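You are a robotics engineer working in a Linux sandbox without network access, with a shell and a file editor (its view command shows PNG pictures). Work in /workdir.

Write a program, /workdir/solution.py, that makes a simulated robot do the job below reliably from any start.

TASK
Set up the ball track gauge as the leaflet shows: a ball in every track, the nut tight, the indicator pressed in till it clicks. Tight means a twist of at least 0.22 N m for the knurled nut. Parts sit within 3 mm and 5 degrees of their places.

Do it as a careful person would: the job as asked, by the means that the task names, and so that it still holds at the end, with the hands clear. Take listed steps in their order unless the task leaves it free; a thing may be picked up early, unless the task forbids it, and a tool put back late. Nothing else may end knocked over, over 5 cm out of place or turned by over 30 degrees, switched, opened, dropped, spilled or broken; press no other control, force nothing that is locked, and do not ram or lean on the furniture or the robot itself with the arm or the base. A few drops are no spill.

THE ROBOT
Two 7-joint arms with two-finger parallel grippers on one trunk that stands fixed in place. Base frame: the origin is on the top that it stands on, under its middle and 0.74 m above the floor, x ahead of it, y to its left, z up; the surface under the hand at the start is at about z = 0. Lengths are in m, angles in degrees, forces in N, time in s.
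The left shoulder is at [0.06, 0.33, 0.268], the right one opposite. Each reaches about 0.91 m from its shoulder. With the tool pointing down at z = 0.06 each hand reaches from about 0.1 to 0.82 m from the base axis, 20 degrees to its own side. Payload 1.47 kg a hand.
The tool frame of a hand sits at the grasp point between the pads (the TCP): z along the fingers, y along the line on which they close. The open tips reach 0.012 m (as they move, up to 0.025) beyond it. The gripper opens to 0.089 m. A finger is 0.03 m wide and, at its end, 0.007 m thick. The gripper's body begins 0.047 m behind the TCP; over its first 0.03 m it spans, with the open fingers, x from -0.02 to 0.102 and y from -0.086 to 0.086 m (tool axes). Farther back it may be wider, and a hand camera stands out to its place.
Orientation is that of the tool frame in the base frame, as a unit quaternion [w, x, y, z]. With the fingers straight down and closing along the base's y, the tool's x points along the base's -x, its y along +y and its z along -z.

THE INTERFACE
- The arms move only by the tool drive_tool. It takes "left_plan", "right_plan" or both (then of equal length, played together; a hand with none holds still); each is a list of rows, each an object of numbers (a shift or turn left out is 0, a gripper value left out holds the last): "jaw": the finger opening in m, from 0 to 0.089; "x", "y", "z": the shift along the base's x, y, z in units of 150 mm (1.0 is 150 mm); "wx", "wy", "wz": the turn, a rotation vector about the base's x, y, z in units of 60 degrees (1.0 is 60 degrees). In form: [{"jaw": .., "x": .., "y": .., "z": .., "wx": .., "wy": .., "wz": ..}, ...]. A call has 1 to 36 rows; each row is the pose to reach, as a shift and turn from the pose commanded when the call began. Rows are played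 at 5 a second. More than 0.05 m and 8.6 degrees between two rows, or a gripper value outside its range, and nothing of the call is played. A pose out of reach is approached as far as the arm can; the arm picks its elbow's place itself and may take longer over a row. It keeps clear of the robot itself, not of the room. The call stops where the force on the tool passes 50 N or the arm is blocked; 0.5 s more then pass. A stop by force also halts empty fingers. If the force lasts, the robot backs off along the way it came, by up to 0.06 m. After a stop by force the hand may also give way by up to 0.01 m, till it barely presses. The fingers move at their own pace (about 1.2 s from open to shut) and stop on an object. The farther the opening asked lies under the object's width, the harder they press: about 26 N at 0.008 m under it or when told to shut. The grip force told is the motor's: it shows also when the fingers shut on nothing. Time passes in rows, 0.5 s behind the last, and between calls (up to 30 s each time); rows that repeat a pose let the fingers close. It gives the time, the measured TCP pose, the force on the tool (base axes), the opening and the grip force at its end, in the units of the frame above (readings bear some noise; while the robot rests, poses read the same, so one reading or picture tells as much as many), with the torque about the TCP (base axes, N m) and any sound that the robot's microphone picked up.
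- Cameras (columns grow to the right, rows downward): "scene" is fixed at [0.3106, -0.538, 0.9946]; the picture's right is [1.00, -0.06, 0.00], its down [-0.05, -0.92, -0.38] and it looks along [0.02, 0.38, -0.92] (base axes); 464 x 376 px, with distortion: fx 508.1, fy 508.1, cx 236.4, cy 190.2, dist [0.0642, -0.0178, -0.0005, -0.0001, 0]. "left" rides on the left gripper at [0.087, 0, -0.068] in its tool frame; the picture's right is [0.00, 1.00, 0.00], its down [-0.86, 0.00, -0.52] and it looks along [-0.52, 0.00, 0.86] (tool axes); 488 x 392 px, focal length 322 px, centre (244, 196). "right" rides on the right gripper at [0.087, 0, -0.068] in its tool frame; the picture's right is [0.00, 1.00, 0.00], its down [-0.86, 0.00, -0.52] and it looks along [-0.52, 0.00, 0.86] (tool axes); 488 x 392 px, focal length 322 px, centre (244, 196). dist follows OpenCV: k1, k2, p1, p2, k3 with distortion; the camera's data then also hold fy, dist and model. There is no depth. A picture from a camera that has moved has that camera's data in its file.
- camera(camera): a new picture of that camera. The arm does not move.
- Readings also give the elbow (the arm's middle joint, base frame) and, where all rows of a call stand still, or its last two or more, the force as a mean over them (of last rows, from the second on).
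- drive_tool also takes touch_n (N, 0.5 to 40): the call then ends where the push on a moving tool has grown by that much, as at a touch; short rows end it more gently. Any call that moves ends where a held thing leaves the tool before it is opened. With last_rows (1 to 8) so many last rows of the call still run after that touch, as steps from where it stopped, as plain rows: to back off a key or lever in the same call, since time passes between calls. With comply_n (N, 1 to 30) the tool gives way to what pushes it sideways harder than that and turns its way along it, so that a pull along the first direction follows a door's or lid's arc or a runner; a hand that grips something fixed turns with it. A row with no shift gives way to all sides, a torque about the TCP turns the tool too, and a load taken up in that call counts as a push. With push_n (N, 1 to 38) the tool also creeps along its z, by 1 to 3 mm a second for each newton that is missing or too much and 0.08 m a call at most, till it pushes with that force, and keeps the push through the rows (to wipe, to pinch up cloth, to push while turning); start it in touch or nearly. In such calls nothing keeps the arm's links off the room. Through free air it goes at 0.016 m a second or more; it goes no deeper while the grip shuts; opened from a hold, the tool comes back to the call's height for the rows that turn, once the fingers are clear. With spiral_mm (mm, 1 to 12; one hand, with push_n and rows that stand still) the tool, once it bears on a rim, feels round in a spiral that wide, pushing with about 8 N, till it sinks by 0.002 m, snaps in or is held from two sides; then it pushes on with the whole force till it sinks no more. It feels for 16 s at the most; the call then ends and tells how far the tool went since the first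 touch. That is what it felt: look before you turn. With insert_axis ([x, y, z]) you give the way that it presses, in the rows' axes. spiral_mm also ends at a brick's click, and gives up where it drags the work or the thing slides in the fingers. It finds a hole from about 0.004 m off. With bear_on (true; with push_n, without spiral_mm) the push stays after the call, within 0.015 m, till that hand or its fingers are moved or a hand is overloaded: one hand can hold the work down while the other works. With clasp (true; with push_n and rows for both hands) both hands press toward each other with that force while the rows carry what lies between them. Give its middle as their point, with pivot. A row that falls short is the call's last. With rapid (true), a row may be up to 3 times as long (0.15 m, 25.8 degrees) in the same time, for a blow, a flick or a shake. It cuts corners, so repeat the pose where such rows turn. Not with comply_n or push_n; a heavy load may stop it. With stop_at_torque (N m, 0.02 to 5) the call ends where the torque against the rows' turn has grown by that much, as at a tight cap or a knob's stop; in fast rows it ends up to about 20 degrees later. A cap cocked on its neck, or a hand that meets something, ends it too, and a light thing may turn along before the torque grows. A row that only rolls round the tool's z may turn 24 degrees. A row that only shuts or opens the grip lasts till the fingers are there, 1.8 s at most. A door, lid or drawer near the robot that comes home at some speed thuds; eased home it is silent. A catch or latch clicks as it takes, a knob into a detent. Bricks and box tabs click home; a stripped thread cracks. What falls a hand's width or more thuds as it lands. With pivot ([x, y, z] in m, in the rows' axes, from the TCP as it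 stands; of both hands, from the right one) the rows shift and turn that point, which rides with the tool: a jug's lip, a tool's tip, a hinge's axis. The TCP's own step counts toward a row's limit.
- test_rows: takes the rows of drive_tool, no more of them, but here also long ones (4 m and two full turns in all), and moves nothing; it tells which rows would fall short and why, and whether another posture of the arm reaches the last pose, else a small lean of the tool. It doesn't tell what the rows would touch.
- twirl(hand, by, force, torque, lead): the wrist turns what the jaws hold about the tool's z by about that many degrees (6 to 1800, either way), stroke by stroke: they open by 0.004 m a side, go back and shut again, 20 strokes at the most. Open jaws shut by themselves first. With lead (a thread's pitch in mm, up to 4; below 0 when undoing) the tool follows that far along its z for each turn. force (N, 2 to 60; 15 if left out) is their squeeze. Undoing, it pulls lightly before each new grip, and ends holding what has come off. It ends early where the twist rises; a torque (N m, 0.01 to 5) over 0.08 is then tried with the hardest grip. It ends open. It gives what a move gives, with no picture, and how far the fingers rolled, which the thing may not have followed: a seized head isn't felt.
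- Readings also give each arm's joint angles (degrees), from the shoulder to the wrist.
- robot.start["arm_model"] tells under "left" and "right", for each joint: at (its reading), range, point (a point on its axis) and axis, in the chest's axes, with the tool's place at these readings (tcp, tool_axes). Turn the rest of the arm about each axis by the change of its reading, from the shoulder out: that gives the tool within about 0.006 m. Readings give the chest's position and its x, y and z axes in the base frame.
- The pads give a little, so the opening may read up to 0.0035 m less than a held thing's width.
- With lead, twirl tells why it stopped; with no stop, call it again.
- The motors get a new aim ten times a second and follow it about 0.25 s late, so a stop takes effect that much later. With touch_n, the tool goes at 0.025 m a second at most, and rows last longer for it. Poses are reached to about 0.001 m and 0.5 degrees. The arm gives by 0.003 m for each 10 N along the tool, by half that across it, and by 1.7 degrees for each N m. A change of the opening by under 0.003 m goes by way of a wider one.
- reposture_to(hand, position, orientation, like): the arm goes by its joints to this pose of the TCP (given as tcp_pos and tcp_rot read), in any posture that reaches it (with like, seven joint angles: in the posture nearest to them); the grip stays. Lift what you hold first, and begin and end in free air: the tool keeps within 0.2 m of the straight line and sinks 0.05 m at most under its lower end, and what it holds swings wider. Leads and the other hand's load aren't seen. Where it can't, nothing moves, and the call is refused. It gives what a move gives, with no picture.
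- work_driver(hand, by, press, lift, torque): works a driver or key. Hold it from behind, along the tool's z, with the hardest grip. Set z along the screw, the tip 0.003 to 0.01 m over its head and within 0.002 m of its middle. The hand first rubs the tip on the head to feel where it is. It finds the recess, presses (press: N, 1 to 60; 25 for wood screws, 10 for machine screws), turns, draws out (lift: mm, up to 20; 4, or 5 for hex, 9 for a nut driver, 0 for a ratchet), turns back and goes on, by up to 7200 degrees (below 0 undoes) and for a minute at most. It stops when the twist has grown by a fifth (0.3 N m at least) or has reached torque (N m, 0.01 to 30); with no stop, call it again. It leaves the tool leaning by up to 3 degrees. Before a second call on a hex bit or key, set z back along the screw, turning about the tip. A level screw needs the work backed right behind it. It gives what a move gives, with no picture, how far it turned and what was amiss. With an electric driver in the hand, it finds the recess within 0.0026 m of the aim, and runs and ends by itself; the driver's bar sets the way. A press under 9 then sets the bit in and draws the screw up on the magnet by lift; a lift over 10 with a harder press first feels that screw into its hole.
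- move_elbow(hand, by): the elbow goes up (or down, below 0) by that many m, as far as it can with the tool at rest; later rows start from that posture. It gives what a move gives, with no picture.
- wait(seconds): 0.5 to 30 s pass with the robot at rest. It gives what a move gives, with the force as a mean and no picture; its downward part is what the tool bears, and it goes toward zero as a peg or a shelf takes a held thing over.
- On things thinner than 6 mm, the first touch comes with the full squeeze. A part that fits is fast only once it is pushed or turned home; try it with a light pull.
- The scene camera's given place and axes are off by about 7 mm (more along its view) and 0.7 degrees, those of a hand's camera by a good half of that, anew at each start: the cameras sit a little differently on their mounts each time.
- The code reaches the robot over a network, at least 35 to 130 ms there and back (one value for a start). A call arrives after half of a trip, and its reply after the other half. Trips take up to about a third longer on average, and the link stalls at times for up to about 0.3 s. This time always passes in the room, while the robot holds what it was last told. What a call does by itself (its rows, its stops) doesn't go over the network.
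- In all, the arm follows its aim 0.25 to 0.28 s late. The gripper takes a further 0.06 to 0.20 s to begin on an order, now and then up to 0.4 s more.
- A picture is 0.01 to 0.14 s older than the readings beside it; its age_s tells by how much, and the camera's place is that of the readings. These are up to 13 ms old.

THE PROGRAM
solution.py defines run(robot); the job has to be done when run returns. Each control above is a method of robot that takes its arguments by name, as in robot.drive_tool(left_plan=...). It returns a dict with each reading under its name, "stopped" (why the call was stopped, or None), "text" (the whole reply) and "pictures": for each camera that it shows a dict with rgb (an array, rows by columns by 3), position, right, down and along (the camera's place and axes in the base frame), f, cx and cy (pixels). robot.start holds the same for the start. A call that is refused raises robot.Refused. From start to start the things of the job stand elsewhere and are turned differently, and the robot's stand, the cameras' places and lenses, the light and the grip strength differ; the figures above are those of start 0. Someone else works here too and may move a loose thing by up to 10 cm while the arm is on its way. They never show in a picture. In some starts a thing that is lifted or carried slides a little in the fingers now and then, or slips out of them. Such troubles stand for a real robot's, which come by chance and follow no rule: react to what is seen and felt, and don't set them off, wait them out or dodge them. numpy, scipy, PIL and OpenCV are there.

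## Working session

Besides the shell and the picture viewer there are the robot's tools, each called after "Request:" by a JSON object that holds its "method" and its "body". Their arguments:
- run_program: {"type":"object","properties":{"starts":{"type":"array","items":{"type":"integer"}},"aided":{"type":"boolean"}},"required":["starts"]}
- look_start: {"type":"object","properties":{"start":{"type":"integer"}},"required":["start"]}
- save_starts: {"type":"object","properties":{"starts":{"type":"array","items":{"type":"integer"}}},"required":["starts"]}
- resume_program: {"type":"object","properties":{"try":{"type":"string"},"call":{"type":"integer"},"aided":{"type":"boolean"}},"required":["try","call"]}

Start 0 reads:
clock: 0.0
left_tcp_pos: [0.4623, -0.0209, 0.3329]
left_tcp_rot: [0.0, 0.0, 1.0, 0.0]
left_wrist_force: [-1.1, -0.8, 0.0]
left_moment: [-0.02, 0.03, 0.04]
left_gripper_width: 0.0887
left_grip_force: 0.1
left_joint angles: [33.8, 11.3, 8.4, 85.9, -1.7, 82.9, -137.8]
left_elbow: [0.1449, 0.2616, 0.5444]
right_tcp_pos: [0.3604, -0.537, 0.3271]
right_tcp_rot: [0.0, 0.0, 1.0, 0.0]
right_wrist_force: [0.0, -0.3, -0.5]
right_moment: [0.0, -0.01, 0.01]
right_gripper_width: 0.0888
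right_grip_force: 0.0
right_joint angles: [-54.4, -23.3, 16.0, 122.5, 6.4, 80.1, 139.2]
right_elbow: [0.0313, -0.2653, 0.5581]
chest position: [0.0001, 0.0002, 0.268]
chest axes: [[1.0, 0.0002, 0.0], [-0.0002, 1.0, 0.0], [0.0, 0.0, 1.0]]
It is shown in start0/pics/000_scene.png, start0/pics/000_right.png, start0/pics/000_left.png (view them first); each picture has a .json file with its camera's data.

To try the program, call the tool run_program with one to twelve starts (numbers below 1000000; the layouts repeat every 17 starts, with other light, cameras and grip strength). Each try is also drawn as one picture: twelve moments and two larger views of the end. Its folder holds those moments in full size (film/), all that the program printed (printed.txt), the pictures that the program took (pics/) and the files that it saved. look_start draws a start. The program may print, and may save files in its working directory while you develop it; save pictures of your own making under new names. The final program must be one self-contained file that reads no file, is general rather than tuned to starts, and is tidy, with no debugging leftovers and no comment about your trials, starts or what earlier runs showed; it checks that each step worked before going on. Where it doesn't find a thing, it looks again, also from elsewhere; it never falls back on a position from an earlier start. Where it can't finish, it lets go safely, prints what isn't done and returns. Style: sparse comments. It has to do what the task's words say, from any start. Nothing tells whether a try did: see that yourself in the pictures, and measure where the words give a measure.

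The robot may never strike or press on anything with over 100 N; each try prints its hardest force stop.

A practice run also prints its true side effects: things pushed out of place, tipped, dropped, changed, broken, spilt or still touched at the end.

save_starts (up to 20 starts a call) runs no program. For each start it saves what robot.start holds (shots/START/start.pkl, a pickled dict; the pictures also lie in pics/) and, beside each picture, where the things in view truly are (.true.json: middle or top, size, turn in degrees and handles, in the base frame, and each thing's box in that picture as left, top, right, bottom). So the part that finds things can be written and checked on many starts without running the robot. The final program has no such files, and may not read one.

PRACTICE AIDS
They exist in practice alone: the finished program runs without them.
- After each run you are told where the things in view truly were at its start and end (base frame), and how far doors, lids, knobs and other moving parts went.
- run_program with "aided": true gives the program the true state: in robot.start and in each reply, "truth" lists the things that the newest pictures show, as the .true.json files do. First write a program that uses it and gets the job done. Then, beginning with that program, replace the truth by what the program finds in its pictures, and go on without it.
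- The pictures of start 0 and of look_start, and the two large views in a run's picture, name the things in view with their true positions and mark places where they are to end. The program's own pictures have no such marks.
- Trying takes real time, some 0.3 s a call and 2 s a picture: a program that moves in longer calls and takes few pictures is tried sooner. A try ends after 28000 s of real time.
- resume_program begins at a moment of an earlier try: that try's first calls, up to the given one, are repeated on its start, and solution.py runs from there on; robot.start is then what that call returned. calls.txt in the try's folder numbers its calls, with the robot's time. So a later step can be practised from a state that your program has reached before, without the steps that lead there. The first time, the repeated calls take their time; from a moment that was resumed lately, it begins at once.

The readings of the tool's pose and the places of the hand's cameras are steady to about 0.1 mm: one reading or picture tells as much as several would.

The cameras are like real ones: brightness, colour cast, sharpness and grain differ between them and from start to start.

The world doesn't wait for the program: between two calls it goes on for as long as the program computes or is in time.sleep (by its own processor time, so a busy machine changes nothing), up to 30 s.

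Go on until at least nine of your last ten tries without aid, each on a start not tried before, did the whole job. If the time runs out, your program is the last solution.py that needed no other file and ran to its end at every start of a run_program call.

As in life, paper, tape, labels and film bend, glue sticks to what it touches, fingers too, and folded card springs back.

```bash
cd /workdir; ls -laR . | head -50; cat start0/pics/*.json; nproc; free -g; python3 -c "import cv2, scipy, numpy; print(cv2.__version__, scipy.__version__, numpy.__version__)"; python3 --version
```

```text
.:
total 16
drwxr-xr-x  4 agent agent 4096 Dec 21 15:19 .
drwxr-xr-x 22 root  root  4096 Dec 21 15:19 ..
drwxr-xr-x  2 agent agent 4096 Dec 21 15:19 pics
drwxr-xr-x  3 agent agent 4096 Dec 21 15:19 start0

./pics:
total 8
drwxr-xr-x 2 agent agent 4096 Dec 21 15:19 .
drwxr-xr-x 4 agent agent 4096 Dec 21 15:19 ..

./start0:
total 12
drwxr-xr-x 3 agent agent 4096 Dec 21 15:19 .
drwxr-xr-x 4 agent agent 4096 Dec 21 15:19 ..
drwxr-xr-x 2 agent agent 4096 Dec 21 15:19 pics

./start0/pics:
total 720
drwxr-xr-x 2 agent agent   4096 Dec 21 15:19 .
drwxr-xr-x 3 agent agent   4096 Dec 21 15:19 ..
-rw-r--r-- 1 agent agent    192 Jan  1  1970 000_left.json
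-rw-r--r-- 1 agent agent 246265 Jan  1  1970 000_left.png
-rw-r--r-- 1 agent agent    193 Jan  1  1970 000_right.json
-rw-r--r-- 1 agent agent 215879 Jan  1  1970 000_right.png
-rw-r--r-- 1 agent agent    278 Jan  1  1970 000_scene.json
-rw-r--r-- 1 agent agent 248150 Jan  1  1970 000_scene.png
{"position": [0.376, -0.0219, 0.4002], "right": [0.0002, 1.0, 0.0002], "down": [0.8561, -0.0002, 0.5168], "along": [0.5168, 0.0, -0.8561], "f": 321.6, "cx": 244.0, "cy": 196.0, "age_s": 0.038}{"position": [0.2736, -0.538, 0.3947], "right": [0.0004, 1.0, 0.0004], "down": [0.856, -0.0006, 0.5169], "along": [0.5169, 0.0002, -0.856], "f": 321.6, "cx": 244.0, "cy": 196.0, "age_s": 0.055}{"position": [0.3106, -0.538, 0.9946], "right": [0.9983, -0.0591, 0.0], "down": [-0.0546, -0.9216, -0.3844], "along": [0.0227, 0.3837, -0.9232], "f": 508.1, "cx": 236.4, "cy": 190.2, "fy": 508.1, "dist": [0.0642, -0.0178, -0.0005, -0.0001, 0], "model": "radial", "age_s": 0.104}2
               total        used        free      shared  buff/cache   available
Mem:               3           0           3           0           0           3
Swap:              0           0           0
4.12.0 1.16.1 2.3.5
Python 3.13.15
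```

View /workdir/start0/pics/000_scene.png

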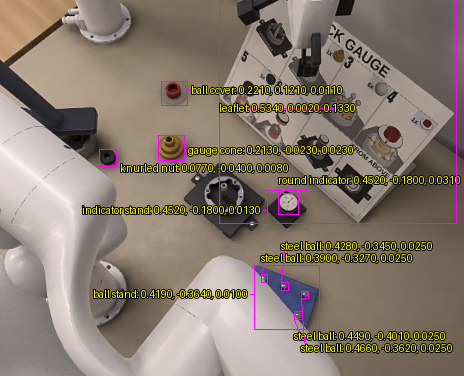

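View /workdir/start0/pics/000_right.png

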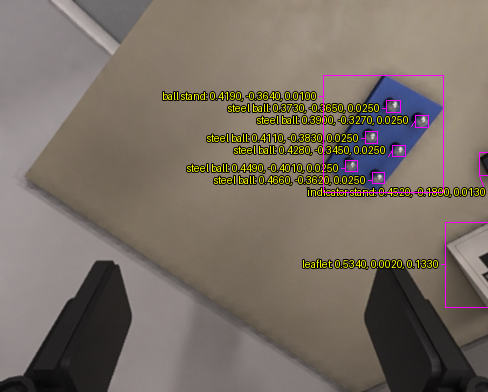

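View /workdir/start0/pics/000_left.png

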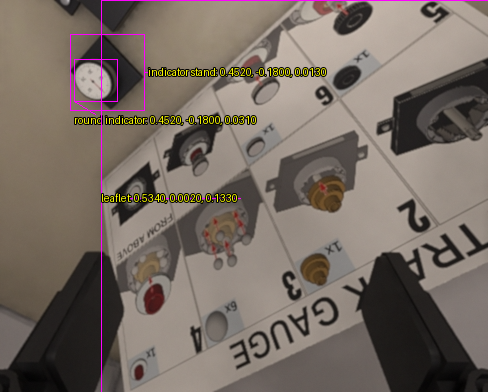

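Request:
{"method": "save_starts", "body": {"starts": [0,1,2,3,4,5,6,7,8,9,10,11,12,13,14,15,16]}}

```text
shots/0: start.pkl, pics/000_scene.true.json, pics/000_right.true.json, pics/000_left.true.json
shots/1: start.pkl, pics/000_scene.true.json, pics/000_right.true.json, pics/000_left.true.json
shots/2: start.pkl, pics/000_scene.true.json, pics/000_right.true.json, pics/000_left.true.json
shots/3: start.pkl, pics/000_scene.true.json, pics/000_right.true.json, pics/000_left.true.json
shots/4: start.pkl, pics/000_scene.true.json, pics/000_right.true.json, pics/000_left.true.json
shots/5: start.pkl, pics/000_scene.true.json, pics/000_right.true.json, pics/000_left.true.json
shots/6: start.pkl, pics/000_scene.true.json, pics/000_right.true.json, pics/000_left.true.json
shots/7: start.pkl, pics/000_scene.true.json, pics/000_right.true.json, pics/000_left.true.json
shots/8: start.pkl, pics/000_scene.true.json, pics/000_right.true.json, pics/000_left.true.json
shots/9: start.pkl, pics/000_scene.true.json, pics/000_right.true.json, pics/000_left.true.json
shots/10: start.pkl, pics/000_scene.true.json, pics/000_right.true.json, pics/000_left.true.json
shots/11: start.pkl, pics/000_scene.true.json, pics/000_right.true.json, pics/000_left.true.json
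shots/12: start.pkl, pics/000_scene.true.json, pics/000_right.true.json, pics/000_left.true.json
shots/13: start.pkl, pics/000_scene.true.json, pics/000_right.true.json, pics/000_left.true.json
shots/14: start.pkl, pics/000_scene.true.json, pics/000_right.true.json, pics/000_left.true.json
shots/15: start.pkl, pics/000_scene.true.json, pics/000_right.true.json, pics/000_left.true.json
shots/16: start.pkl, pics/000_scene.true.json, pics/000_right.true.json, pics/000_left.true.json
```

```bash
cd /workdir; ls -R shots/0; cat shots/0/pics/000_scene.true.json; echo; python3 -c "
import pickle
d=pickle.load(open('shots/0/start.pkl','rb'))
for k,v in d.items():
    if k=='pictures':
        for c,p in v.items(): print(c,{a:(b if a!='rgb' else b.shape) for a,b in p.items()})
    else: print(k,':',v)
"
```

```text
shots/0:
pics
start.pkl

shots/0/pics:
000_left.json
000_left.png
000_left.true.json
000_right.json
000_right.png
000_right.true.json
000_scene.json
000_scene.png
000_scene.true.json
{"time_s": 0.0, "things": [{"name": "gauge cone", "centre": [0.213, -0.023, 0.023], "size": [0.056, 0.056, 0.046], "yaw": -111.0, "tilt": 0, "foot_top_z": [0.0, 0.046], "box": [158, 135, 184, 160]}, {"name": "steel ball", "centre": [0.373, -0.365, 0.025], "size": [0.014, 0.014, 0.014], "yaw": -115.0, "tilt": 0, "foot_top_z": [0.018, 0.032]}, {"name": "steel ball", "centre": [0.411, -0.383, 0.025], "size": [0.014, 0.014, 0.014], "yaw": -115.0, "tilt": 0, "foot_top_z": [0.018, 0.032]}, {"name": "steel ball", "centre": [0.449, -0.401, 0.025], "size": [0.014, 0.014, 0.014], "yaw": -115.0, "tilt": 0, "foot_top_z": [0.018, 0.032], "box": [294, 311, 302, 319]}, {"name": "steel ball", "centre": [0.39, -0.327, 0.025], "size": [0.014, 0.014, 0.014], "yaw": -115.0, "tilt": 0, "foot_top_z": [0.018,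 0.032], "box": [261, 274, 267, 282]}, {"name": "steel ball", "centre": [0.428, -0.345, 0.025], "size": [0.014, 0.014, 0.014], "yaw": -115.0, "tilt": 0, "foot_top_z": [0.018, 0.032], "box": [281, 282, 288, 290]}, {"name": "steel ball", "centre": [0.466, -0.362, 0.025], "size": [0.014, 0.014, 0.014], "yaw": -115.0, "tilt": 0, "foot_top_z": [0.018, 0.032], "box": [301, 291, 308, 298]}, {"name": "ball cover", "centre": [0.221, 0.121, 0.011], "size": [0.062, 0.062, 0.021], "yaw": -133.0, "tilt": 0, "foot_top_z": [0.0, 0.021], "box": [161, 81, 187, 105]}, {"name": "knurled nut", "centre": [0.077, -0.04, 0.008], "size": [0.034, 0.032, 0.016], "yaw": -146.0, "tilt": 0, "foot_top_z": [0.0, 0.016], "box": [99, 149, 116, 166]}, {"name": "round indicator", "centre": [0.452, -0.18, 0.031], "size": [0.041, 0.041, 0.033], "yaw": -50.0, "tilt": 0, "foot_top_z": [0.014, 0.047], "box": [278, 193, 298, 214]}, {"name": "leaflet", "centre": [0.534, 0.002, 0.133], "size": [0.42, 0.193, 0.265], "yaw": -50.0, "tilt": 0, "foot_top_z": [0.0, 0.265], "box": [219, -6, 456, 223]}, {"name": "indicator stand", "centre": [0.452, -0.18, 0.013], "size": [0.06, 0.06, 0.026], "yaw": -50.0, "tilt": 0, "foot_top_z": [0.0, 0.026], "box": [267, 190, 307, 229]}, {"name": "ball stand", "centre": [0.419, -0.364, 0.01], "size": [0.132, 0.088, 0.019], "yaw": -25.0, "tilt": 0, "foot_top_z": [0.0, 0.019], "box": [254, 265, 319, 329]}]}
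stopped : None
text : clock: 0.0
left_tcp_pos: [0.4623, -0.0209, 0.3329]
left_tcp_rot: [0.0, 0.0, 1.0, 0.0]
left_wrist_force: [-1.1, -0.8, 0.0]
left_moment: [-0.02, 0.03, 0.04]
left_gripper_width: 0.0887
left_grip_force: 0.1
left_joint angles: [33.8, 11.3, 8.4, 85.9, -1.7, 82.9, -137.8]
left_elbow: [0.1449, 0.2616, 0.5444]
right_tcp_pos: [0.3604, -0.537, 0.3271]
right_tcp_rot: [0.0, 0.0, 1.0, 0.0]
right_wrist_force: [0.0, -0.3, -0.5]
right_moment: [0.0, -0.01, 0.01]
right_gripper_width: 0.0888
right_grip_force: 0.0
right_joint angles: [-54.4, -23.3, 16.0, 122.5, 6.4, 80.1, 139.2]
right_elbow: [0.0313, -0.2653, 0.5581]
chest position: [0.0001, 0.0002, 0.268]
chest axes: [[1.0, 0.0002, 0.0], [-0.0002, 1.0, 0.0], [0.0, 0.0, 1.0]]
clock : 0.0
left_tcp_pos : [0.4623, -0.0209, 0.3329]
left_tcp_rot : [0.0, 0.0, 1.0, 0.0]
left_wrist_force : [-1.1, -0.8, 0.0]
left_moment : [-0.02, 0.03, 0.04]
left_gripper_width : 0.0887
left_grip_force : 0.1
left_joint angles : [33.8, 11.3, 8.4, 85.9, -1.7, 82.9, -137.8]
left_elbow : [0.1449, 0.2616, 0.5444]
right_tcp_pos : [0.3604, -0.537, 0.3271]
right_tcp_rot : [0.0, 0.0, 1.0, 0.0]
right_wrist_force : [0.0, -0.3, -0.5]
right_moment : [0.0, -0.01, 0.01]
right_gripper_width : 0.0888
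right_grip_force : 0.0
right_joint angles : [-54.4, -23.3, 16.0, 122.5, 6.4, 80.1, 139.2]
right_elbow : [0.0313, -0.2653, 0.5581]
chest position : [0.0001, 0.0002, 0.268]
chest axes : [[1.0, 0.0002, 0.0], [-0.0002, 1.0, 0.0], [0.0, 0.0, 1.0]]
scene {'position': array([ 0.3106, -0.538 ,  0.9946]), 'right': array([ 0.9983, -0.0591,  0.    ]), 'down': array([-0.0546, -0.9216, -0.3844]), 'along': array([ 0.0227,  0.3837, -0.9232]), 'f': 508.1, 'cx': 236.4, 'cy': 190.2, 'fy': 508.1, 'dist': array([ 0.0642, -0.0178, -0.0005, -0.0001,  0.    ]), 'model': 'radial', 'age_s': 0.104, 'rgb': (376, 464, 3)}
right {'position': array([ 0.2736, -0.538 ,  0.3947]), 'right': array([4.e-04, 1.e+00, 4.e-04]), 'down': array([ 8.560e-01, -6.000e-04,  5.169e-01]), 'along': array([ 5.169e-01,  2.000e-04, -8.560e-01]), 'f': 321.6, 'cx': 244.0, 'cy': 196.0, 'age_s': 0.055, 'rgb': (392, 488, 3)}
left {'position': array([ 0.376 , -0.0219,  0.4002]), 'right': array([2.e-04, 1.e+00, 2.e-04]), 'down': array([ 8.561e-01, -2.000e-04,  5.168e-01]), 'along': array([ 0.5168,  0.    , -0.8561]), 'f': 321.6, 'cx': 244.0, 'cy': 196.0, 'age_s': 0.038, 'rgb': (392, 488, 3)}
arm_model : {'left': {'at': [33.8, 11.31, 8.39, 85.91, -1.66, 82.9, -137.75], 'range': [[-175.0, 175.0], [-116.0, 118.0], [-175.0, 175.0], [-3.0, 181.0], [-175.0, 175.0], [-95.0, 178.0], [-175.0, 175.0]], 'point': [[0.06, 0.33, 0.0], [0.06, 0.33, 0.0], [0.1078, 0.298, 0.2873], [0.1458, 0.2633, 0.2772], [0.4061, 0.0301, 0.3117], [0.4061, 0.0301, 0.3117], [0.4624, -0.0209, 0.2147]], 'axis': [[0.0, 0.0, -1.0], [0.5562, 0.831, 0.0], [-0.163, 0.1091, -0.9806], [0.6692, 0.7426, -0.0286], [-0.7348, 0.6669, 0.1236], [0.6721, 0.7405, 0.0001], [0.0, -0.0001, 1.0]], 'slides': [False, False, False, False, False, False, False], 'tcp': [0.4624, -0.0209, 0.0649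], 'tool_axes': [[-1.0, -0.0003, 0.0], [-0.0003, 1.0, 0.0001], [0.0, 0.0001, -1.0]]}, 'right': {'at': [-54.42, -23.31, 16.0, 122.5, 6.36, 80.07, 139.22], 'range': [[-175.0, 175.0], [-116.0, 118.0], [-175.0, 175.0], [-3.0, 181.0], [-175.0, 175.0], [-95.0, 178.0], [-175.0, 175.0]], 'point': [[0.06, -0.33, 0.0], [0.06, -0.33, 0.0], [-0.0075, -0.2357, 0.2691], [0.0313, -0.265, 0.2891], [0.3024, -0.4875, 0.3058], [0.3024, -0.4875, 0.3058], [0.36, -0.5371, 0.2088]], 'axis': [[0.0, 0.0, 1.0], [0.8133, 0.5818, 0.0], [-0.2302, 0.3218, 0.9184], [0.6345, 0.7652, -0.1091], [0.746, -0.6432, -0.1726], [0.653, 0.7573, 0.0001], [0.0, 0.0001, -1.0]], 'slides': [False, False, False, False, False, False, False], 'tcp': [0.36, -0.5371, 0.059], 'tool_axes': [[-1.0, -0.0002, 0.0], [-0.0002, 1.0, 0.0001], [0.0, 0.0001, -1.0]]}}
```

```bash
cd /workdir; mkdir -p view; python3 -c "
import pickle, numpy as np, cv2
ims=[]
for s in range(17):
    d=pickle.load(open(f'shots/{s}/start.pkl','rb'))
    im=d['pictures']['scene']['rgb'][:,:,::-1].copy()
    print(s, im.shape, [d['pictures'][c]['rgb'].shape for c in ('left','right')], d['pictures']['scene']['position'], d['pictures']['scene']['f'], d['pictures']['left']['f'], d['left_tcp_pos'], d['right_tcp_pos'], d['chest position'])
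    im=cv2.resize(im,(464,376))
    cv2.putText(im,str(s),(5,25),0,0.9,(0,255,0),2)
    ims.append(im)
ims.append(np.zeros_like(ims[0]))
for k in range(2):
    g=ims[k*9:k*9+9]
    cv2.imwrite(f'view/scenes{k}.png',np.vstack([np.hstack(g[i*3:i*3+3]) for i in range(3)]))
"
```

```text
0 (376, 464, 3) [(392, 488, 3), (392, 488, 3)] [ 0.3106 -0.538   0.9946] 508.1 321.6 [0.4623, -0.0209, 0.3329] [0.3604, -0.537, 0.3271] [0.0001, 0.0002, 0.268]
1 (376, 464, 3) [(392, 488, 3), (392, 488, 3)] [-0.0951 -0.0124  0.7802] 234.4 321.6 [0.4618, -0.0306, 0.3411] [0.4166, -0.487, 0.3144] [-0.0001, 0.0, 0.268]
2 (376, 464, 3) [(392, 488, 3), (392, 488, 3)] [-0.0399  0.314   0.8475] 502.5 321.6 [0.391, -0.0202, 0.3746] [0.0656, -0.6235, 0.3836] [-0.0, -0.0001, 0.268]
3 (376, 464, 3) [(392, 488, 3), (392, 488, 3)] [-0.4433  0.1652  0.515 ] 457.3 321.6 [0.3186, -0.0326, 0.3771] [0.4312, -0.4544, 0.339] [-0.0001, -0.0001, 0.268]
4 (376, 464, 3) [(392, 488, 3), (392, 488, 3)] [ 0.2553 -0.438   1.0266] 422.4 321.6 [0.4628, -0.0108, 0.3034] [0.399, -0.5011, 0.343] [-0.0001, -0.0, 0.268]
5 (376, 464, 3) [(392, 488, 3), (392, 488, 3)] [ 0.0134 -0.5254  1.0512] 453.2 321.6 [0.3882, -0.0504, 0.3037] [0.0658, -0.6235, 0.355] [0.0001, -0.0, 0.268]
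6 (376, 464, 3) [(392, 488, 3), (392, 488, 3)] [-0.1323 -0.501   1.3902] 508.1 321.6 [0.4623, -0.0181, 0.3244] [0.0663, -0.6238, 0.3204] [-0.0001, 0.0001, 0.2679]
7 (376, 464, 3) [(392, 488, 3), (392, 488, 3)] [-0.4921 -0.0789  0.6471] 485.9 321.6 [0.3896, -0.0403, 0.2926] [0.3464, -0.4789, 0.3806] [0.0002, 0.0002, 0.2681]
8 (376, 464, 3) [(392, 488, 3), (392, 488, 3)] [-0.0977 -0.0193  0.7795] 198.4 321.6 [0.3188, -0.033, 0.384] [0.0659, -0.6236, 0.383] [0.0, -0.0, 0.268]
9 (376, 464, 3) [(392, 488, 3), (392, 488, 3)] [-0.1373  0.1758  0.854 ] 472.4 321.6 [0.3191, -0.0266, 0.373] [0.0659, -0.6239, 0.3557] [0.0, 0.0001, 0.268]
10 (376, 464, 3) [(392, 488, 3), (392, 488, 3)] [ 0.0739 -0.1964  0.9822] 490.1 321.6 [0.3191, -0.0265, 0.3658] [0.4188, -0.4852, 0.3016] [0.0, 0.0002, 0.2679]
11 (376, 464, 3) [(392, 488, 3), (392, 488, 3)] [-0.8068  0.2981  0.3924] 508.1 321.6 [0.4626, -0.0088, 0.331] [0.3993, -0.501, 0.3077] [0.0, 0.0, 0.2681]
12 (376, 464, 3) [(392, 488, 3), (392, 488, 3)] [-0.2489  0.1628  0.8098] 504.2 321.6 [0.3177, -0.0419, 0.3841] [0.3813, -0.5149, 0.3637] [-0.0, 0.0, 0.268]
13 (376, 464, 3) [(392, 488, 3), (392, 488, 3)] [-0.5174  0.3613  0.9842] 508.1 321.6 [0.3916, -0.0084, 0.3752] [0.0659, -0.6236, 0.3609] [-0.0, -0.0, 0.2681]
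14 (376, 464, 3) [(392, 488, 3), (392, 488, 3)] [-0.2804  0.3775  0.7157] 501.5 321.6 [0.4624, -0.0211, 0.317] [0.0659, -0.6238, 0.315] [-0.0001, 0.0, 0.2681]
15 (376, 464, 3) [(392, 488, 3), (392, 488, 3)] [0.0581 0.9023 0.6851] 508.1 321.6 [0.3855, -0.0689, 0.3214] [0.0657, -0.6236, 0.2991] [0.0001, 0.0002, 0.2681]
16 (376, 464, 3) [(392, 488, 3), (392, 488, 3)] [-0.9118 -0.1772  1.4618] 508.1 321.6 [0.3883, -0.0501, 0.3135] [0.448, -0.4653, 0.2832] [0.0002, -0.0001, 0.2682]
```

View /workdir/view/scenes0.png

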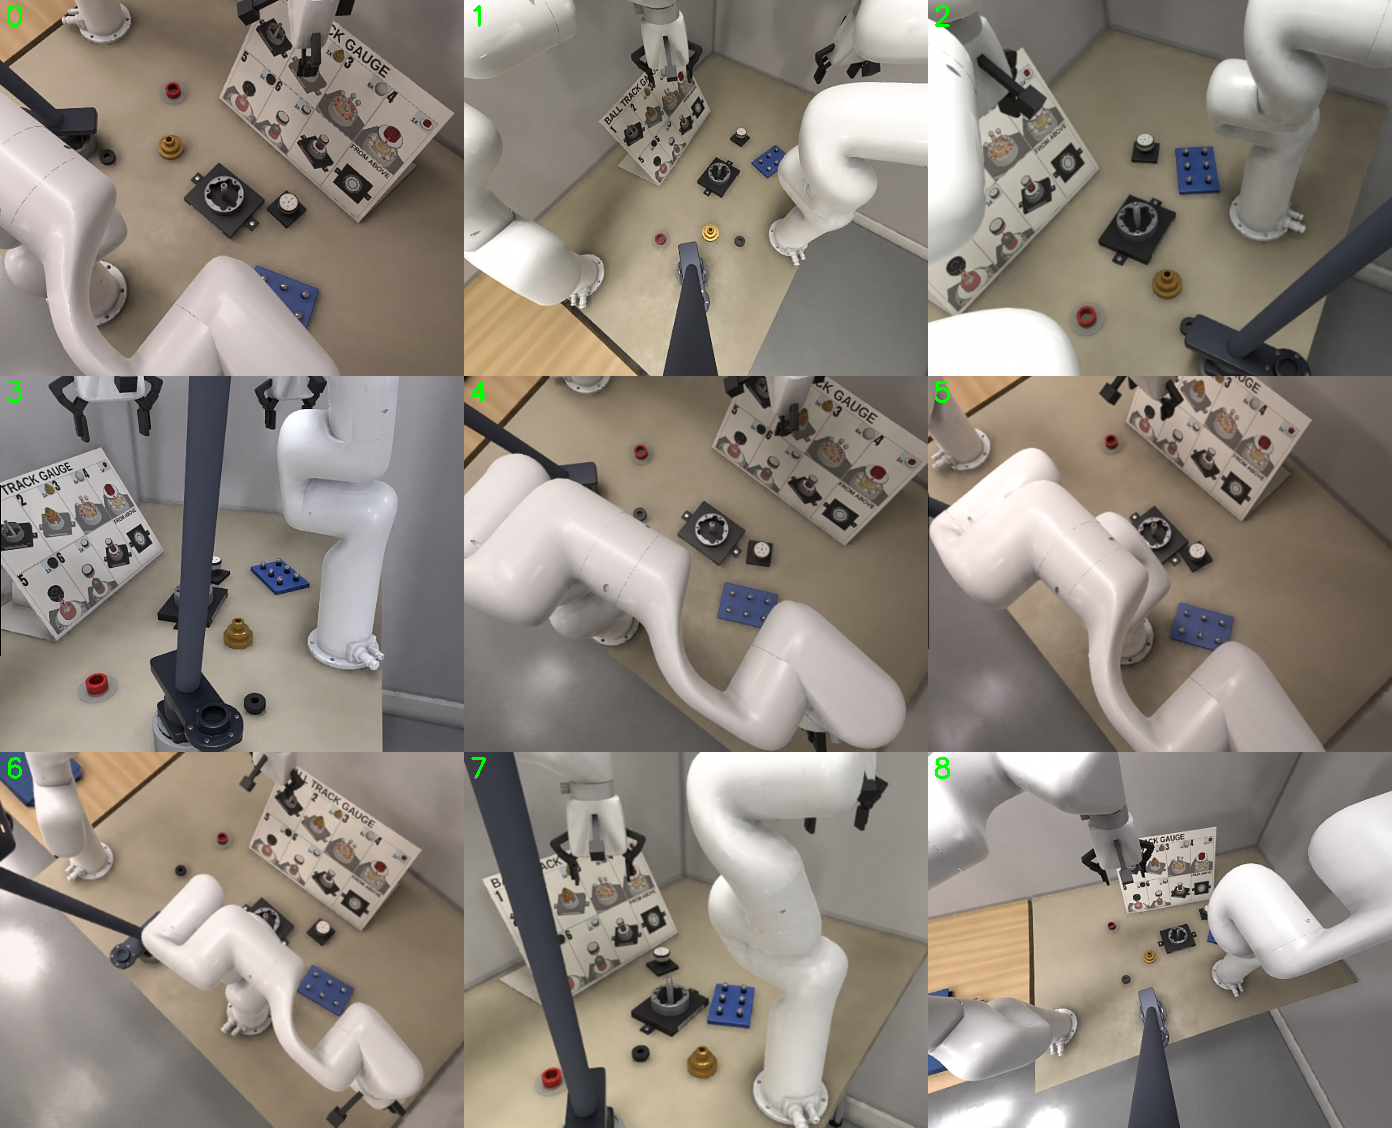

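View /workdir/view/scenes1.png

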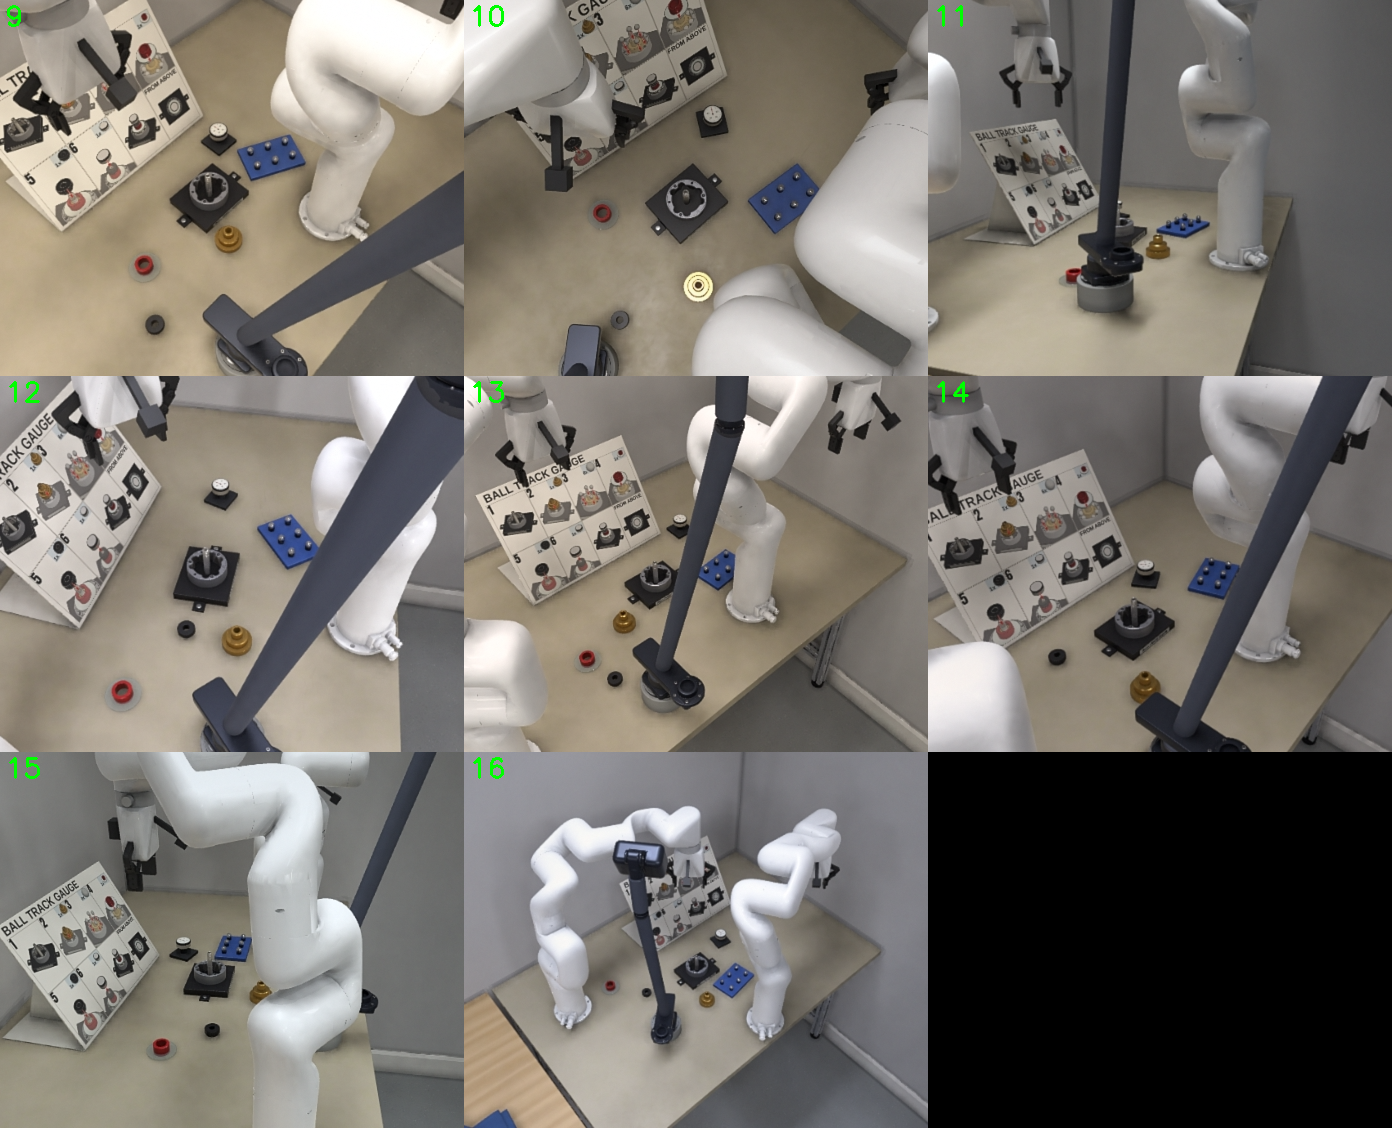

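```bash
cd /workdir; python3 -c "
import json,glob
for s in range(17):
    seen={}
    for c in ('scene','left','right'):
        for t in json.load(open(f'shots/{s}/pics/000_{c}.true.json'))['things']:
            seen[(t['name'],tuple(t['centre']))]=t
    print('--',s)
    nb=0
    for (n,c),t in seen.items():
        if n=='steel ball': nb+=1; bs=t['size']; continue
        print('  ',n,c,t['size'],t['yaw'],t['tilt'], {k:v for k,v in t.items() if k not in ('name','centre','size','yaw','tilt','box','foot_top_z')} or '')
    print('   balls',nb,bs)
"
```

```text
-- 0
   gauge cone (0.213, -0.023, 0.023) [0.056, 0.056, 0.046] -111.0 0 
   ball cover (0.221, 0.121, 0.011) [0.062, 0.062, 0.021] -133.0 0 
   knurled nut (0.077, -0.04, 0.008) [0.034, 0.032, 0.016] -146.0 0 
   round indicator (0.452, -0.18, 0.031) [0.041, 0.041, 0.033] -50.0 0 
   leaflet (0.534, 0.002, 0.133) [0.42, 0.193, 0.265] -50.0 0 
   indicator stand (0.452, -0.18, 0.013) [0.06, 0.06, 0.026] -50.0 0 
   ball stand (0.419, -0.364, 0.01) [0.132, 0.088, 0.019] -25.0 0 
   balls 6 [0.014, 0.014, 0.014]
-- 1
   gauge cone (0.116, -0.079, 0.023) [0.056, 0.056, 0.046] -133.0 0 
   ball cover (0.126, 0.086, 0.011) [0.062, 0.062, 0.021] -142.0 0 
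   knurled nut (0.072, -0.169, 0.008) [0.034, 0.032, 0.016] -108.0 0 
   round indicator (0.487, -0.278, 0.031) [0.041, 0.041, 0.033] -52.0 0 
   leaflet (0.551, 0.015, 0.133) [0.42, 0.193, 0.265] -38.0 0 
   ball stand (0.355, -0.37, 0.01) [0.132, 0.088, 0.019] -62.0 0 
   indicator stand (0.487, -0.278, 0.013) [0.06, 0.06, 0.026] -52.0 0 
   balls 5 [0.014, 0.014, 0.014]
-- 2
   gauge cone (0.162, -0.099, 0.023) [0.056, 0.056, 0.046] 163.0 0 
   ball cover (0.261, 0.023, 0.011) [0.062, 0.062, 0.021] 170.0 0 
   knurled nut (0.09, -0.04, 0.008) [0.034, 0.032, 0.016] 153.0 0 
   round indicator (0.356, -0.386, 0.031) [0.041, 0.041, 0.033] -69.0 0 
   leaflet (0.542, -0.097, 0.133) [0.42, 0.193, 0.265] -96.0 0 
   balls 6 [0.014, 0.014, 0.014]
-- 3
   gauge cone (0.174, -0.175, 0.023) [0.056, 0.056, 0.046] -151.0 0 
   ball cover (0.173, 0.087, 0.011) [0.062, 0.062, 0.021] -137.0 0 
   knurled nut (0.01, -0.112, 0.008) [0.034, 0.032, 0.016] -102.0 0 
   round indicator (0.423, -0.249, 0.031) [0.041, 0.041, 0.033] -57.0 0 
   ball stand (0.338, -0.379, 0.01) [0.132, 0.088, 0.019] -6.0 0 
   leaflet (0.55, 0.023, 0.133) [0.42, 0.193, 0.265] -49.0 0 
   indicator stand (0.423, -0.249, 0.013) [0.06, 0.06, 0.026] -57.0 0 
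   balls 6 [0.014, 0.014, 0.014]
-- 4
   ball cover (0.174, 0.083, 0.011) [0.062, 0.062, 0.021] -157.0 0 
   knurled nut (0.153, -0.082, 0.008) [0.034, 0.032, 0.016] -172.0 0 
   round indicator (0.433, -0.22, 0.031) [0.041, 0.041, 0.033] -17.0 0 
   leaflet (0.571, -0.011, 0.133) [0.42, 0.193, 0.265] -47.0 0 
   indicator stand (0.433, -0.22, 0.013) [0.06, 0.06, 0.026] -17.0 0 
   ball stand (0.384, -0.345, 0.01) [0.132, 0.088, 0.019] -21.0 0 
   balls 6 [0.014, 0.014, 0.014]
-- 5
   ball cover (0.361, 0.095, 0.011) [0.062, 0.062, 0.021] -167.0 0 
   round indicator (0.315, -0.291, 0.031) [0.041, 0.041, 0.033] -100.0 0 
   leaflet (0.544, -0.08, 0.133) [0.42, 0.193, 0.265] -86.0 0 
   indicator stand (0.315, -0.291, 0.013) [0.06, 0.06, 0.026] -100.0 0 
   ball stand (0.206, -0.43, 0.01) [0.132, 0.088, 0.019] -57.0 0 
   balls 6 [0.014, 0.014, 0.014]
-- 6
   ball cover (0.383, 0.098, 0.011) [0.062, 0.062, 0.021] 147.0 0 
   knurled nut (0.221, 0.113, 0.008) [0.034, 0.032, 0.016] 180.0 0 
   round indicator (0.367, -0.317, 0.031) [0.041, 0.041, 0.033] -89.0 0 
   leaflet (0.529, -0.18, 0.133) [0.42, 0.193, 0.265] -86.0 0 
   ball stand (0.247, -0.437, 0.01) [0.132, 0.088, 0.019] -77.0 0 
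   indicator stand (0.367, -0.317, 0.013) [0.06, 0.06, 0.026] -89.0 0 
   balls 6 [0.014, 0.014, 0.014]
-- 7
   gauge cone (0.148, -0.192, 0.023) [0.056, 0.056, 0.046] -135.0 0 
   ball cover (0.159, 0.075, 0.011) [0.062, 0.062, 0.021] -172.0 0 
   knurled nut (0.195, -0.082, 0.008) [0.034, 0.032, 0.016] -154.0 0 
   round indicator (0.493, -0.152, 0.031) [0.041, 0.041, 0.033] -65.0 0 
   leaflet (0.579, 0.009, 0.133) [0.42, 0.193, 0.265] -47.0 0 
   indicator stand (0.493, -0.152, 0.013) [0.06, 0.06, 0.026] -65.0 0 
   ball stand (0.314, -0.285, 0.01) [0.132, 0.088, 0.019] -20.0 0 
   balls 6 [0.014, 0.014, 0.014]
-- 8
   gauge cone (0.222, -0.049, 0.023) [0.056, 0.056, 0.046] -164.0 0 
   ball cover (0.416, 0.076, 0.011) [0.062, 0.062, 0.021] 170.0 0 
   knurled nut (0.157, 0.067, 0.008) [0.034, 0.032, 0.016] -151.0 0 
   round indicator (0.355, -0.36, 0.031) [0.041, 0.041, 0.033] -97.0 0 
   leaflet (0.539, -0.223, 0.133) [0.42, 0.193, 0.265] -95.0 0 
   balls 6 [0.014, 0.014, 0.014]
-- 9
   gauge cone (0.17, -0.141, 0.023) [0.056, 0.056, 0.046] 145.0 0 
   ball cover (0.251, 0.012, 0.011) [0.062, 0.062, 0.021] -146.0 0 
   knurled nut (0.149, 0.074, 0.008) [0.034, 0.032, 0.016] -164.0 0 
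   round indicator (0.364, -0.313, 0.031) [0.041, 0.041, 0.033] -90.0 0 
   leaflet (0.535, -0.132, 0.133) [0.42, 0.193, 0.265] -88.0 0 
   balls 6 [0.014, 0.014, 0.014]
-- 10
   gauge cone (0.157, -0.188, 0.023) [0.056, 0.056, 0.046] -125.0 0 
   ball cover (0.29, 0.014, 0.011) [0.062, 0.062, 0.021] -106.0 0 
   knurled nut (0.087, -0.044, 0.008) [0.034, 0.032, 0.016] -105.0 0 
   round indicator (0.507, -0.195, 0.031) [0.041, 0.041, 0.033] -75.0 0 
   ball stand (0.348, -0.356, 0.01) [0.132, 0.088, 0.019] -49.0 0 
   leaflet (0.558, 0.0, 0.133) [0.42, 0.193, 0.265] -50.0 0 
   indicator stand (0.507, -0.195, 0.013) [0.06, 0.06, 0.026] -75.0 0 
   balls 6 [0.014, 0.014, 0.014]
-- 11
   gauge cone (0.173, -0.19, 0.023) [0.056, 0.056, 0.046] -121.0 0 
   ball cover (0.114, 0.021, 0.011) [0.062, 0.062, 0.021] -138.0 0 
   round indicator (0.508, -0.221, 0.031) [0.041, 0.041, 0.033] -64.0 0 
   leaflet (0.578, -0.03, 0.133) [0.42, 0.193, 0.265] -43.0 0 
   ball stand (0.322, -0.34, 0.01) [0.132, 0.088, 0.019] -59.0 0 
   indicator stand (0.508, -0.221, 0.013) [0.06, 0.06, 0.026] -64.0 0 
   balls 6 [0.014, 0.014, 0.014]
-- 12
   gauge cone (0.16, -0.115, 0.023) [0.056, 0.056, 0.046] -112.0 0 
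   ball cover (0.185, 0.102, 0.011) [0.062, 0.062, 0.021] -163.0 0 
   knurled nut (0.234, -0.051, 0.008) [0.034, 0.032, 0.016] -124.0 0 
   round indicator (0.509, -0.306, 0.031) [0.041, 0.041, 0.033] -64.0 0 
   leaflet (0.56, 0.013, 0.133) [0.42, 0.193, 0.265] -50.0 0 
   ball stand (0.308, -0.352, 0.01) [0.132, 0.088, 0.019] -7.0 0 
   indicator stand (0.509, -0.306, 0.013) [0.06, 0.06, 0.026] -64.0 0 
   balls 6 [0.014, 0.014, 0.014]
-- 13
   gauge cone (0.215, -0.045, 0.023) [0.056, 0.056, 0.046] 168.0 0 
   ball cover (0.181, 0.081, 0.011) [0.062, 0.062, 0.021] 154.0 0 
   knurled nut (0.095, 0.064, 0.008) [0.034, 0.032, 0.016] 149.0 0 
   round indicator (0.408, -0.384, 0.031) [0.041, 0.041, 0.033] -90.0 0 
   leaflet (0.52, -0.115, 0.133) [0.42, 0.193, 0.265] -88.0 0 
   balls 6 [0.014, 0.014, 0.014]
-- 14
   gauge cone (0.146, -0.08, 0.023) [0.056, 0.056, 0.046] 165.0 0 
   ball cover (0.374, 0.11, 0.011) [0.062, 0.062, 0.021] -170.0 0 
   knurled nut (0.33, -0.031, 0.008) [0.034, 0.032, 0.016] -145.0 0 
   round indicator (0.371, -0.335, 0.031) [0.041, 0.041, 0.033] -59.0 0 
   leaflet (0.528, -0.152, 0.133) [0.42, 0.193, 0.265] -90.0 0 
   ball stand (0.249, -0.442, 0.01) [0.132, 0.088, 0.019] -72.0 0 
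   balls 6 [0.014, 0.014, 0.014]
-- 15
   gauge cone (0.135, -0.13, 0.023) [0.056, 0.056, 0.046] 166.0 0 
   ball cover (0.321, 0.092, 0.011) [0.062, 0.062, 0.021] -155.0 0 
   knurled nut (0.228, 0.02, 0.008) [0.034, 0.032, 0.016] 173.0 0 
   round indicator (0.37, -0.321, 0.031) [0.041, 0.041, 0.033] -110.0 0 
   leaflet (0.55, -0.104, 0.133) [0.42, 0.193, 0.265] -96.0 0 
   indicator stand (0.37, -0.321, 0.013) [0.06, 0.06, 0.026] -110.0 0 
   ball stand (0.235, -0.372, 0.01) [0.132, 0.088, 0.019] -91.0 0 
   balls 6 [0.014, 0.014, 0.014]
-- 16
   gauge cone (0.124, -0.128, 0.023) [0.056, 0.056, 0.046] -110.0 0 
   ball cover (0.159, 0.219, 0.011) [0.062, 0.062, 0.021] -152.0 0 
   knurled nut (0.14, 0.086, 0.008) [0.034, 0.032, 0.016] -128.0 0 
   round indicator (0.412, -0.163, 0.031) [0.041, 0.041, 0.033] -53.0 0 
   leaflet (0.534, 0.017, 0.133) [0.42, 0.193, 0.265] -44.0 0 
   indicator stand (0.412, -0.163, 0.013) [0.06, 0.06, 0.026] -53.0 0 
   ball stand (0.22, -0.219, 0.01) [0.132, 0.088, 0.019] -36.0 0 
   balls 0 [0.014, 0.014, 0.014]
```

```bash
mkdir -p /workdir/dev; cd /workdir; cat > dev/lib0.py <<'EOF'
import numpy as np, cv2, pickle
from scipy.spatial.transform import Rotation as Rot

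def q2R(q): return Rot.from_quat([q[1], q[2], q[3], q[0]]).as_matrix()
def R2q(R):
    x, y, z, w = Rot.from_matrix(R).as_quat(); return [float(w), float(x), float(y), float(z)]
def down(yaw, pitch=0.0):
    """fingers down; yaw: heading the camera looks toward; pitch>0 swings the fingers toward the heading"""
    return Rot.from_euler('z', yaw, degrees=True).as_matrix() @ Rot.from_euler('y', 180 - pitch, degrees=True).as_matrix()
CAM = np.array([0.087, 0, -0.068]); ALONG = np.array([-0.5168, 0, 0.8561])

class Arm:
    def __init__(s, robot, hand):
        s.r, s.h = robot, hand
        s.last = robot.start
        s.p = np.array(s.last[hand + '_tcp_pos']); s.R = q2R(s.last[hand + '_tcp_rot'])
    def pos(s): return np.array(s.last[s.h + '_tcp_pos'])
    def rot(s): return q2R(s.last[s.h + '_tcp_rot'])
    def sync(s): s.p, s.R = s.pos(), s.rot()
    def move(s, p=None, R=None, jaw=None, step=0.04, astep=8.0, hold=0, **kw):
        p = s.p if p is None else np.array(p, float); R = s.R if R is None else R
        while True:
            d = p - s.p; w = Rot.from_matrix(R @ s.R.T).as_rotvec(degrees=True)
            n = max(1, int(np.ceil(max(np.linalg.norm(d) / step, np.linalg.norm(w) / astep))))
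            m = min(n, 36 - hold); rows = []
            for i in list(range(1, m + 1)) + [m] * hold:
                a = d * i / n / 0.15; b = w * i / n / 60
                row = dict(x=a[0], y=a[1], z=a[2], wx=b[0], wy=b[1], wz=b[2])
                if jaw is not None: row['jaw'] = jaw
                rows.append({k: float(v) for k, v in row.items()})
            s.last = s.r.drive_tool(**{s.h + '_plan': rows}, **kw)
            s.p = s.p + d * m / n; s.R = Rot.from_rotvec(w * m / n, degrees=True).as_matrix() @ s.R
            if s.last['stopped']:
                print('stopped:', s.last['stopped']); s.sync(); return s.last
            if m == n: return s.last
    def look_at(s, target, dist, yaw, pitch):
        R = down(yaw, pitch)
        p = np.array(target) - dist * (R @ ALONG) - R @ CAM
        return p, R
    def pic(s):
        return s.r.camera(camera=s.h)['pictures'][s.h]
EOF
cat > dev/e1.py <<'EOF'
def run(robot):
    L = Arm(robot, 'left'); Rr = Arm(robot, 'right')
    yaw = -50.0
    c = np.array([0.534, 0.002, 0.133]); ex = np.array([np.cos(np.radians(yaw)), np.sin(np.radians(yaw)), 0]); ey = np.array([-ex[1], ex[0], 0])
    up = 0.55 * ey + np.array([0, 0, 0.835])
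    r = L.move([0.25, 0.2, 0.35]); print(r['text']); print(r.keys(), r['pictures'].keys())
    p, R = Rr.look_at(c, 0.36, 40, 25)
    Rr.move([0.3, -0.25, 0.35]); Rr.move(p, R); print(Rr.last['text']); Rr.pic()
    for v in (0.075, -0.045):
        for u in (-0.15, -0.05, 0.05, 0.15):
            p, R = Rr.look_at(c + u * ex + v * up, 0.19, 40, 20)
            Rr.move(p, R); print(p, Rr.pos()); Rr.pic()
EOF
cat dev/lib0.py dev/e1.py > solution.py
```

```text
(no output)
```

Request:
{"method": "run_program", "body": {"starts": [0]}}

```text
start 0: the program ran to its end; ended at 21 s after 20 calls; force stops 0; side effects: none; picture: runs/002_start0/film.png
truly, at the start (base frame, m): gauge cone middle [0.213, -0.023, 0.023], turned -111.0 degrees; steel ball middle [0.373, -0.365, 0.025], turned -115.0 degrees; steel ball middle [0.411, -0.383, 0.025], turned -115.0 degrees; steel ball middle [0.449, -0.401, 0.025], turned -115.0 degrees; steel ball middle [0.39, -0.327, 0.025], turned -115.0 degrees; steel ball middle [0.428, -0.345, 0.025], turned -115.0 degrees; steel ball middle [0.466, -0.362, 0.025], turned -115.0 degrees; ball cover middle [0.221, 0.121, 0.011], turned -133.0 degrees; knurled nut middle [0.077, -0.04, 0.008], turned -146.0 degrees; round indicator middle [0.452, -0.18, 0.031], turned -50.0 degrees; leaflet middle [0.534, 0.002, 0.133], turned -50.0 degrees; indicator stand middle [0.452, -0.18, 0.013], turned -50.0 degrees; ball stand middle [0.419, -0.364, 0.01], turned -25.0 degrees
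truly, at the end (base frame, m): gauge cone middle [0.213, -0.023, 0.023], turned -111.0 degrees; steel ball middle [0.373, -0.365, 0.025], turned -115.0 degrees; steel ball middle [0.411, -0.383, 0.025], turned -115.0 degrees; steel ball middle [0.449, -0.401, 0.025], turned -115.0 degrees; steel ball middle [0.39, -0.327, 0.025], turned -115.0 degrees; steel ball middle [0.428, -0.345, 0.025], turned -115.0 degrees; steel ball middle [0.466, -0.362, 0.025], turned -115.0 degrees; ball cover middle [0.221, 0.121, 0.011], turned -133.0 degrees; knurled nut middle [0.077, -0.04, 0.008], turned -146.0 degrees; round indicator middle [0.452, -0.18, 0.031], turned -50.0 degrees; leaflet middle [0.534, 0.002, 0.133], turned -50.0 degrees; indicator stand middle [0.452, -0.18, 0.013], turned -50.0 degrees; ball stand middle [0.419, -0.364, 0.01], turned -25.0 degrees
clock: 3.0
left_tcp_pos: [0.2501, 0.1992, 0.3511]
left_tcp_rot: [0.0, 0.0, 1.0, 0.0]
left_wrist_force: [0.7, -0.3, 0.7]
left_moment: [0.0, -0.01, -0.02]
left_gripper_width: 0.0887
left_grip_force: 0.1
left_joint angles: [31.7, -48.2, 1.6, 135.2, 1.2, 93.0, -147.1]
left_elbow: [-0.0957, 0.4274, 0.5012]
right_tcp_pos: [0.3604, -0.537, 0.3271]
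right_tcp_rot: [0.0, 0.0, 1.0, 0.0]
right_wrist_force: [0.3, 1.0, 0.1]
right_moment: [0.03, -0.02, 0.0]
right_gripper_width: 0.0888
right_grip_force: 0.1
right_joint angles: [-54.4, -23.3, 16.0, 122.5, 6.4, 80.1, 139.2]
right_elbow: [0.0313, -0.2653, 0.5581]
left joints allow a turn about the tool's z of: [130.0, -250.0]
chest position: [0.0001, 0.0002, 0.268]
chest axes: [[1.0, 0.0, 0.0], [0.0, 1.0, 0.0], [0.0, 0.0, 1.0]]
dict_keys(['stopped', 'text', 'clock', 'left_tcp_pos', 'left_tcp_rot', 'left_wrist_force', 'left_moment', 'left_gripper_width', 'left_grip_force', 'left_joint angles', 'left_elbow', 'right_tcp_pos', 'right_tcp_rot', 'right_wrist_force', 'right_moment', 'right_gripper_width', 'right_grip_force', 'right_joint angles', 'right_elbow', "left joints allow a turn about the tool's z of", 'chest position', 'chest axes', 'pictures']) dict_keys([])
clock: 7.3
left_tcp_pos: [0.2503, 0.1991, 0.3511]
left_tcp_rot: [0.0, 0.0, 1.0, 0.0]
left_wrist_force: [-1.2, -0.1, -0.4]
left_moment: [0.0, -0.02, -0.02]
left_gripper_width: 0.0887
left_grip_force: 0.1
left_joint angles: [31.7, -48.2, 1.6, 135.1, 1.2, 93.0, -147.1]
left_elbow: [-0.0971, 0.4233, 0.504]
right_tcp_pos: [0.3862, -0.121, 0.3071]
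right_tcp_rot: [0.203, -0.334, 0.918, 0.073]
right_wrist_force: [0.0, -0.3, 0.1]
right_moment: [-0.01, 0.03, 0.04]
right_gripper_width: 0.0888
right_grip_force: 0.0
right_joint angles: [-26.8, -53.6, 41.5, 141.4, 50.2, 67.0, 133.3]
right_elbow: [-0.1113, -0.2045, 0.4738]
right joints allow a turn about the tool's z of: [50.0, -360.0]
chest position: [0.0001, 0.0002, 0.268]
chest axes: [[1.0, 0.0, 0.0], [0.0, 1.0, 0.0], [0.0, 0.0, 1.0]]
[0.43632376 0.115851   0.28074747] [0.4372 0.1152 0.2778]
[0.50060253 0.03924656 0.28074747] [0.5005 0.0377 0.2774]
[ 0.56488129 -0.03735789  0.28074747] [ 0.5618 -0.0356  0.279 ]
[ 0.62916005 -0.11396233  0.28074747] [ 0.6283 -0.1139  0.2797]
[0.38576483 0.07342702 0.18054747] [0.3852 0.0721 0.18  ]
[ 0.45004359 -0.00317743  0.18054747] [ 0.4496 -0.0026  0.1815]
[ 0.51432235 -0.07978187  0.18054747] [ 0.5132 -0.0783  0.1816]
[ 0.57860111 -0.15638631  0.18054747] [ 0.5768 -0.1566  0.1826]
```

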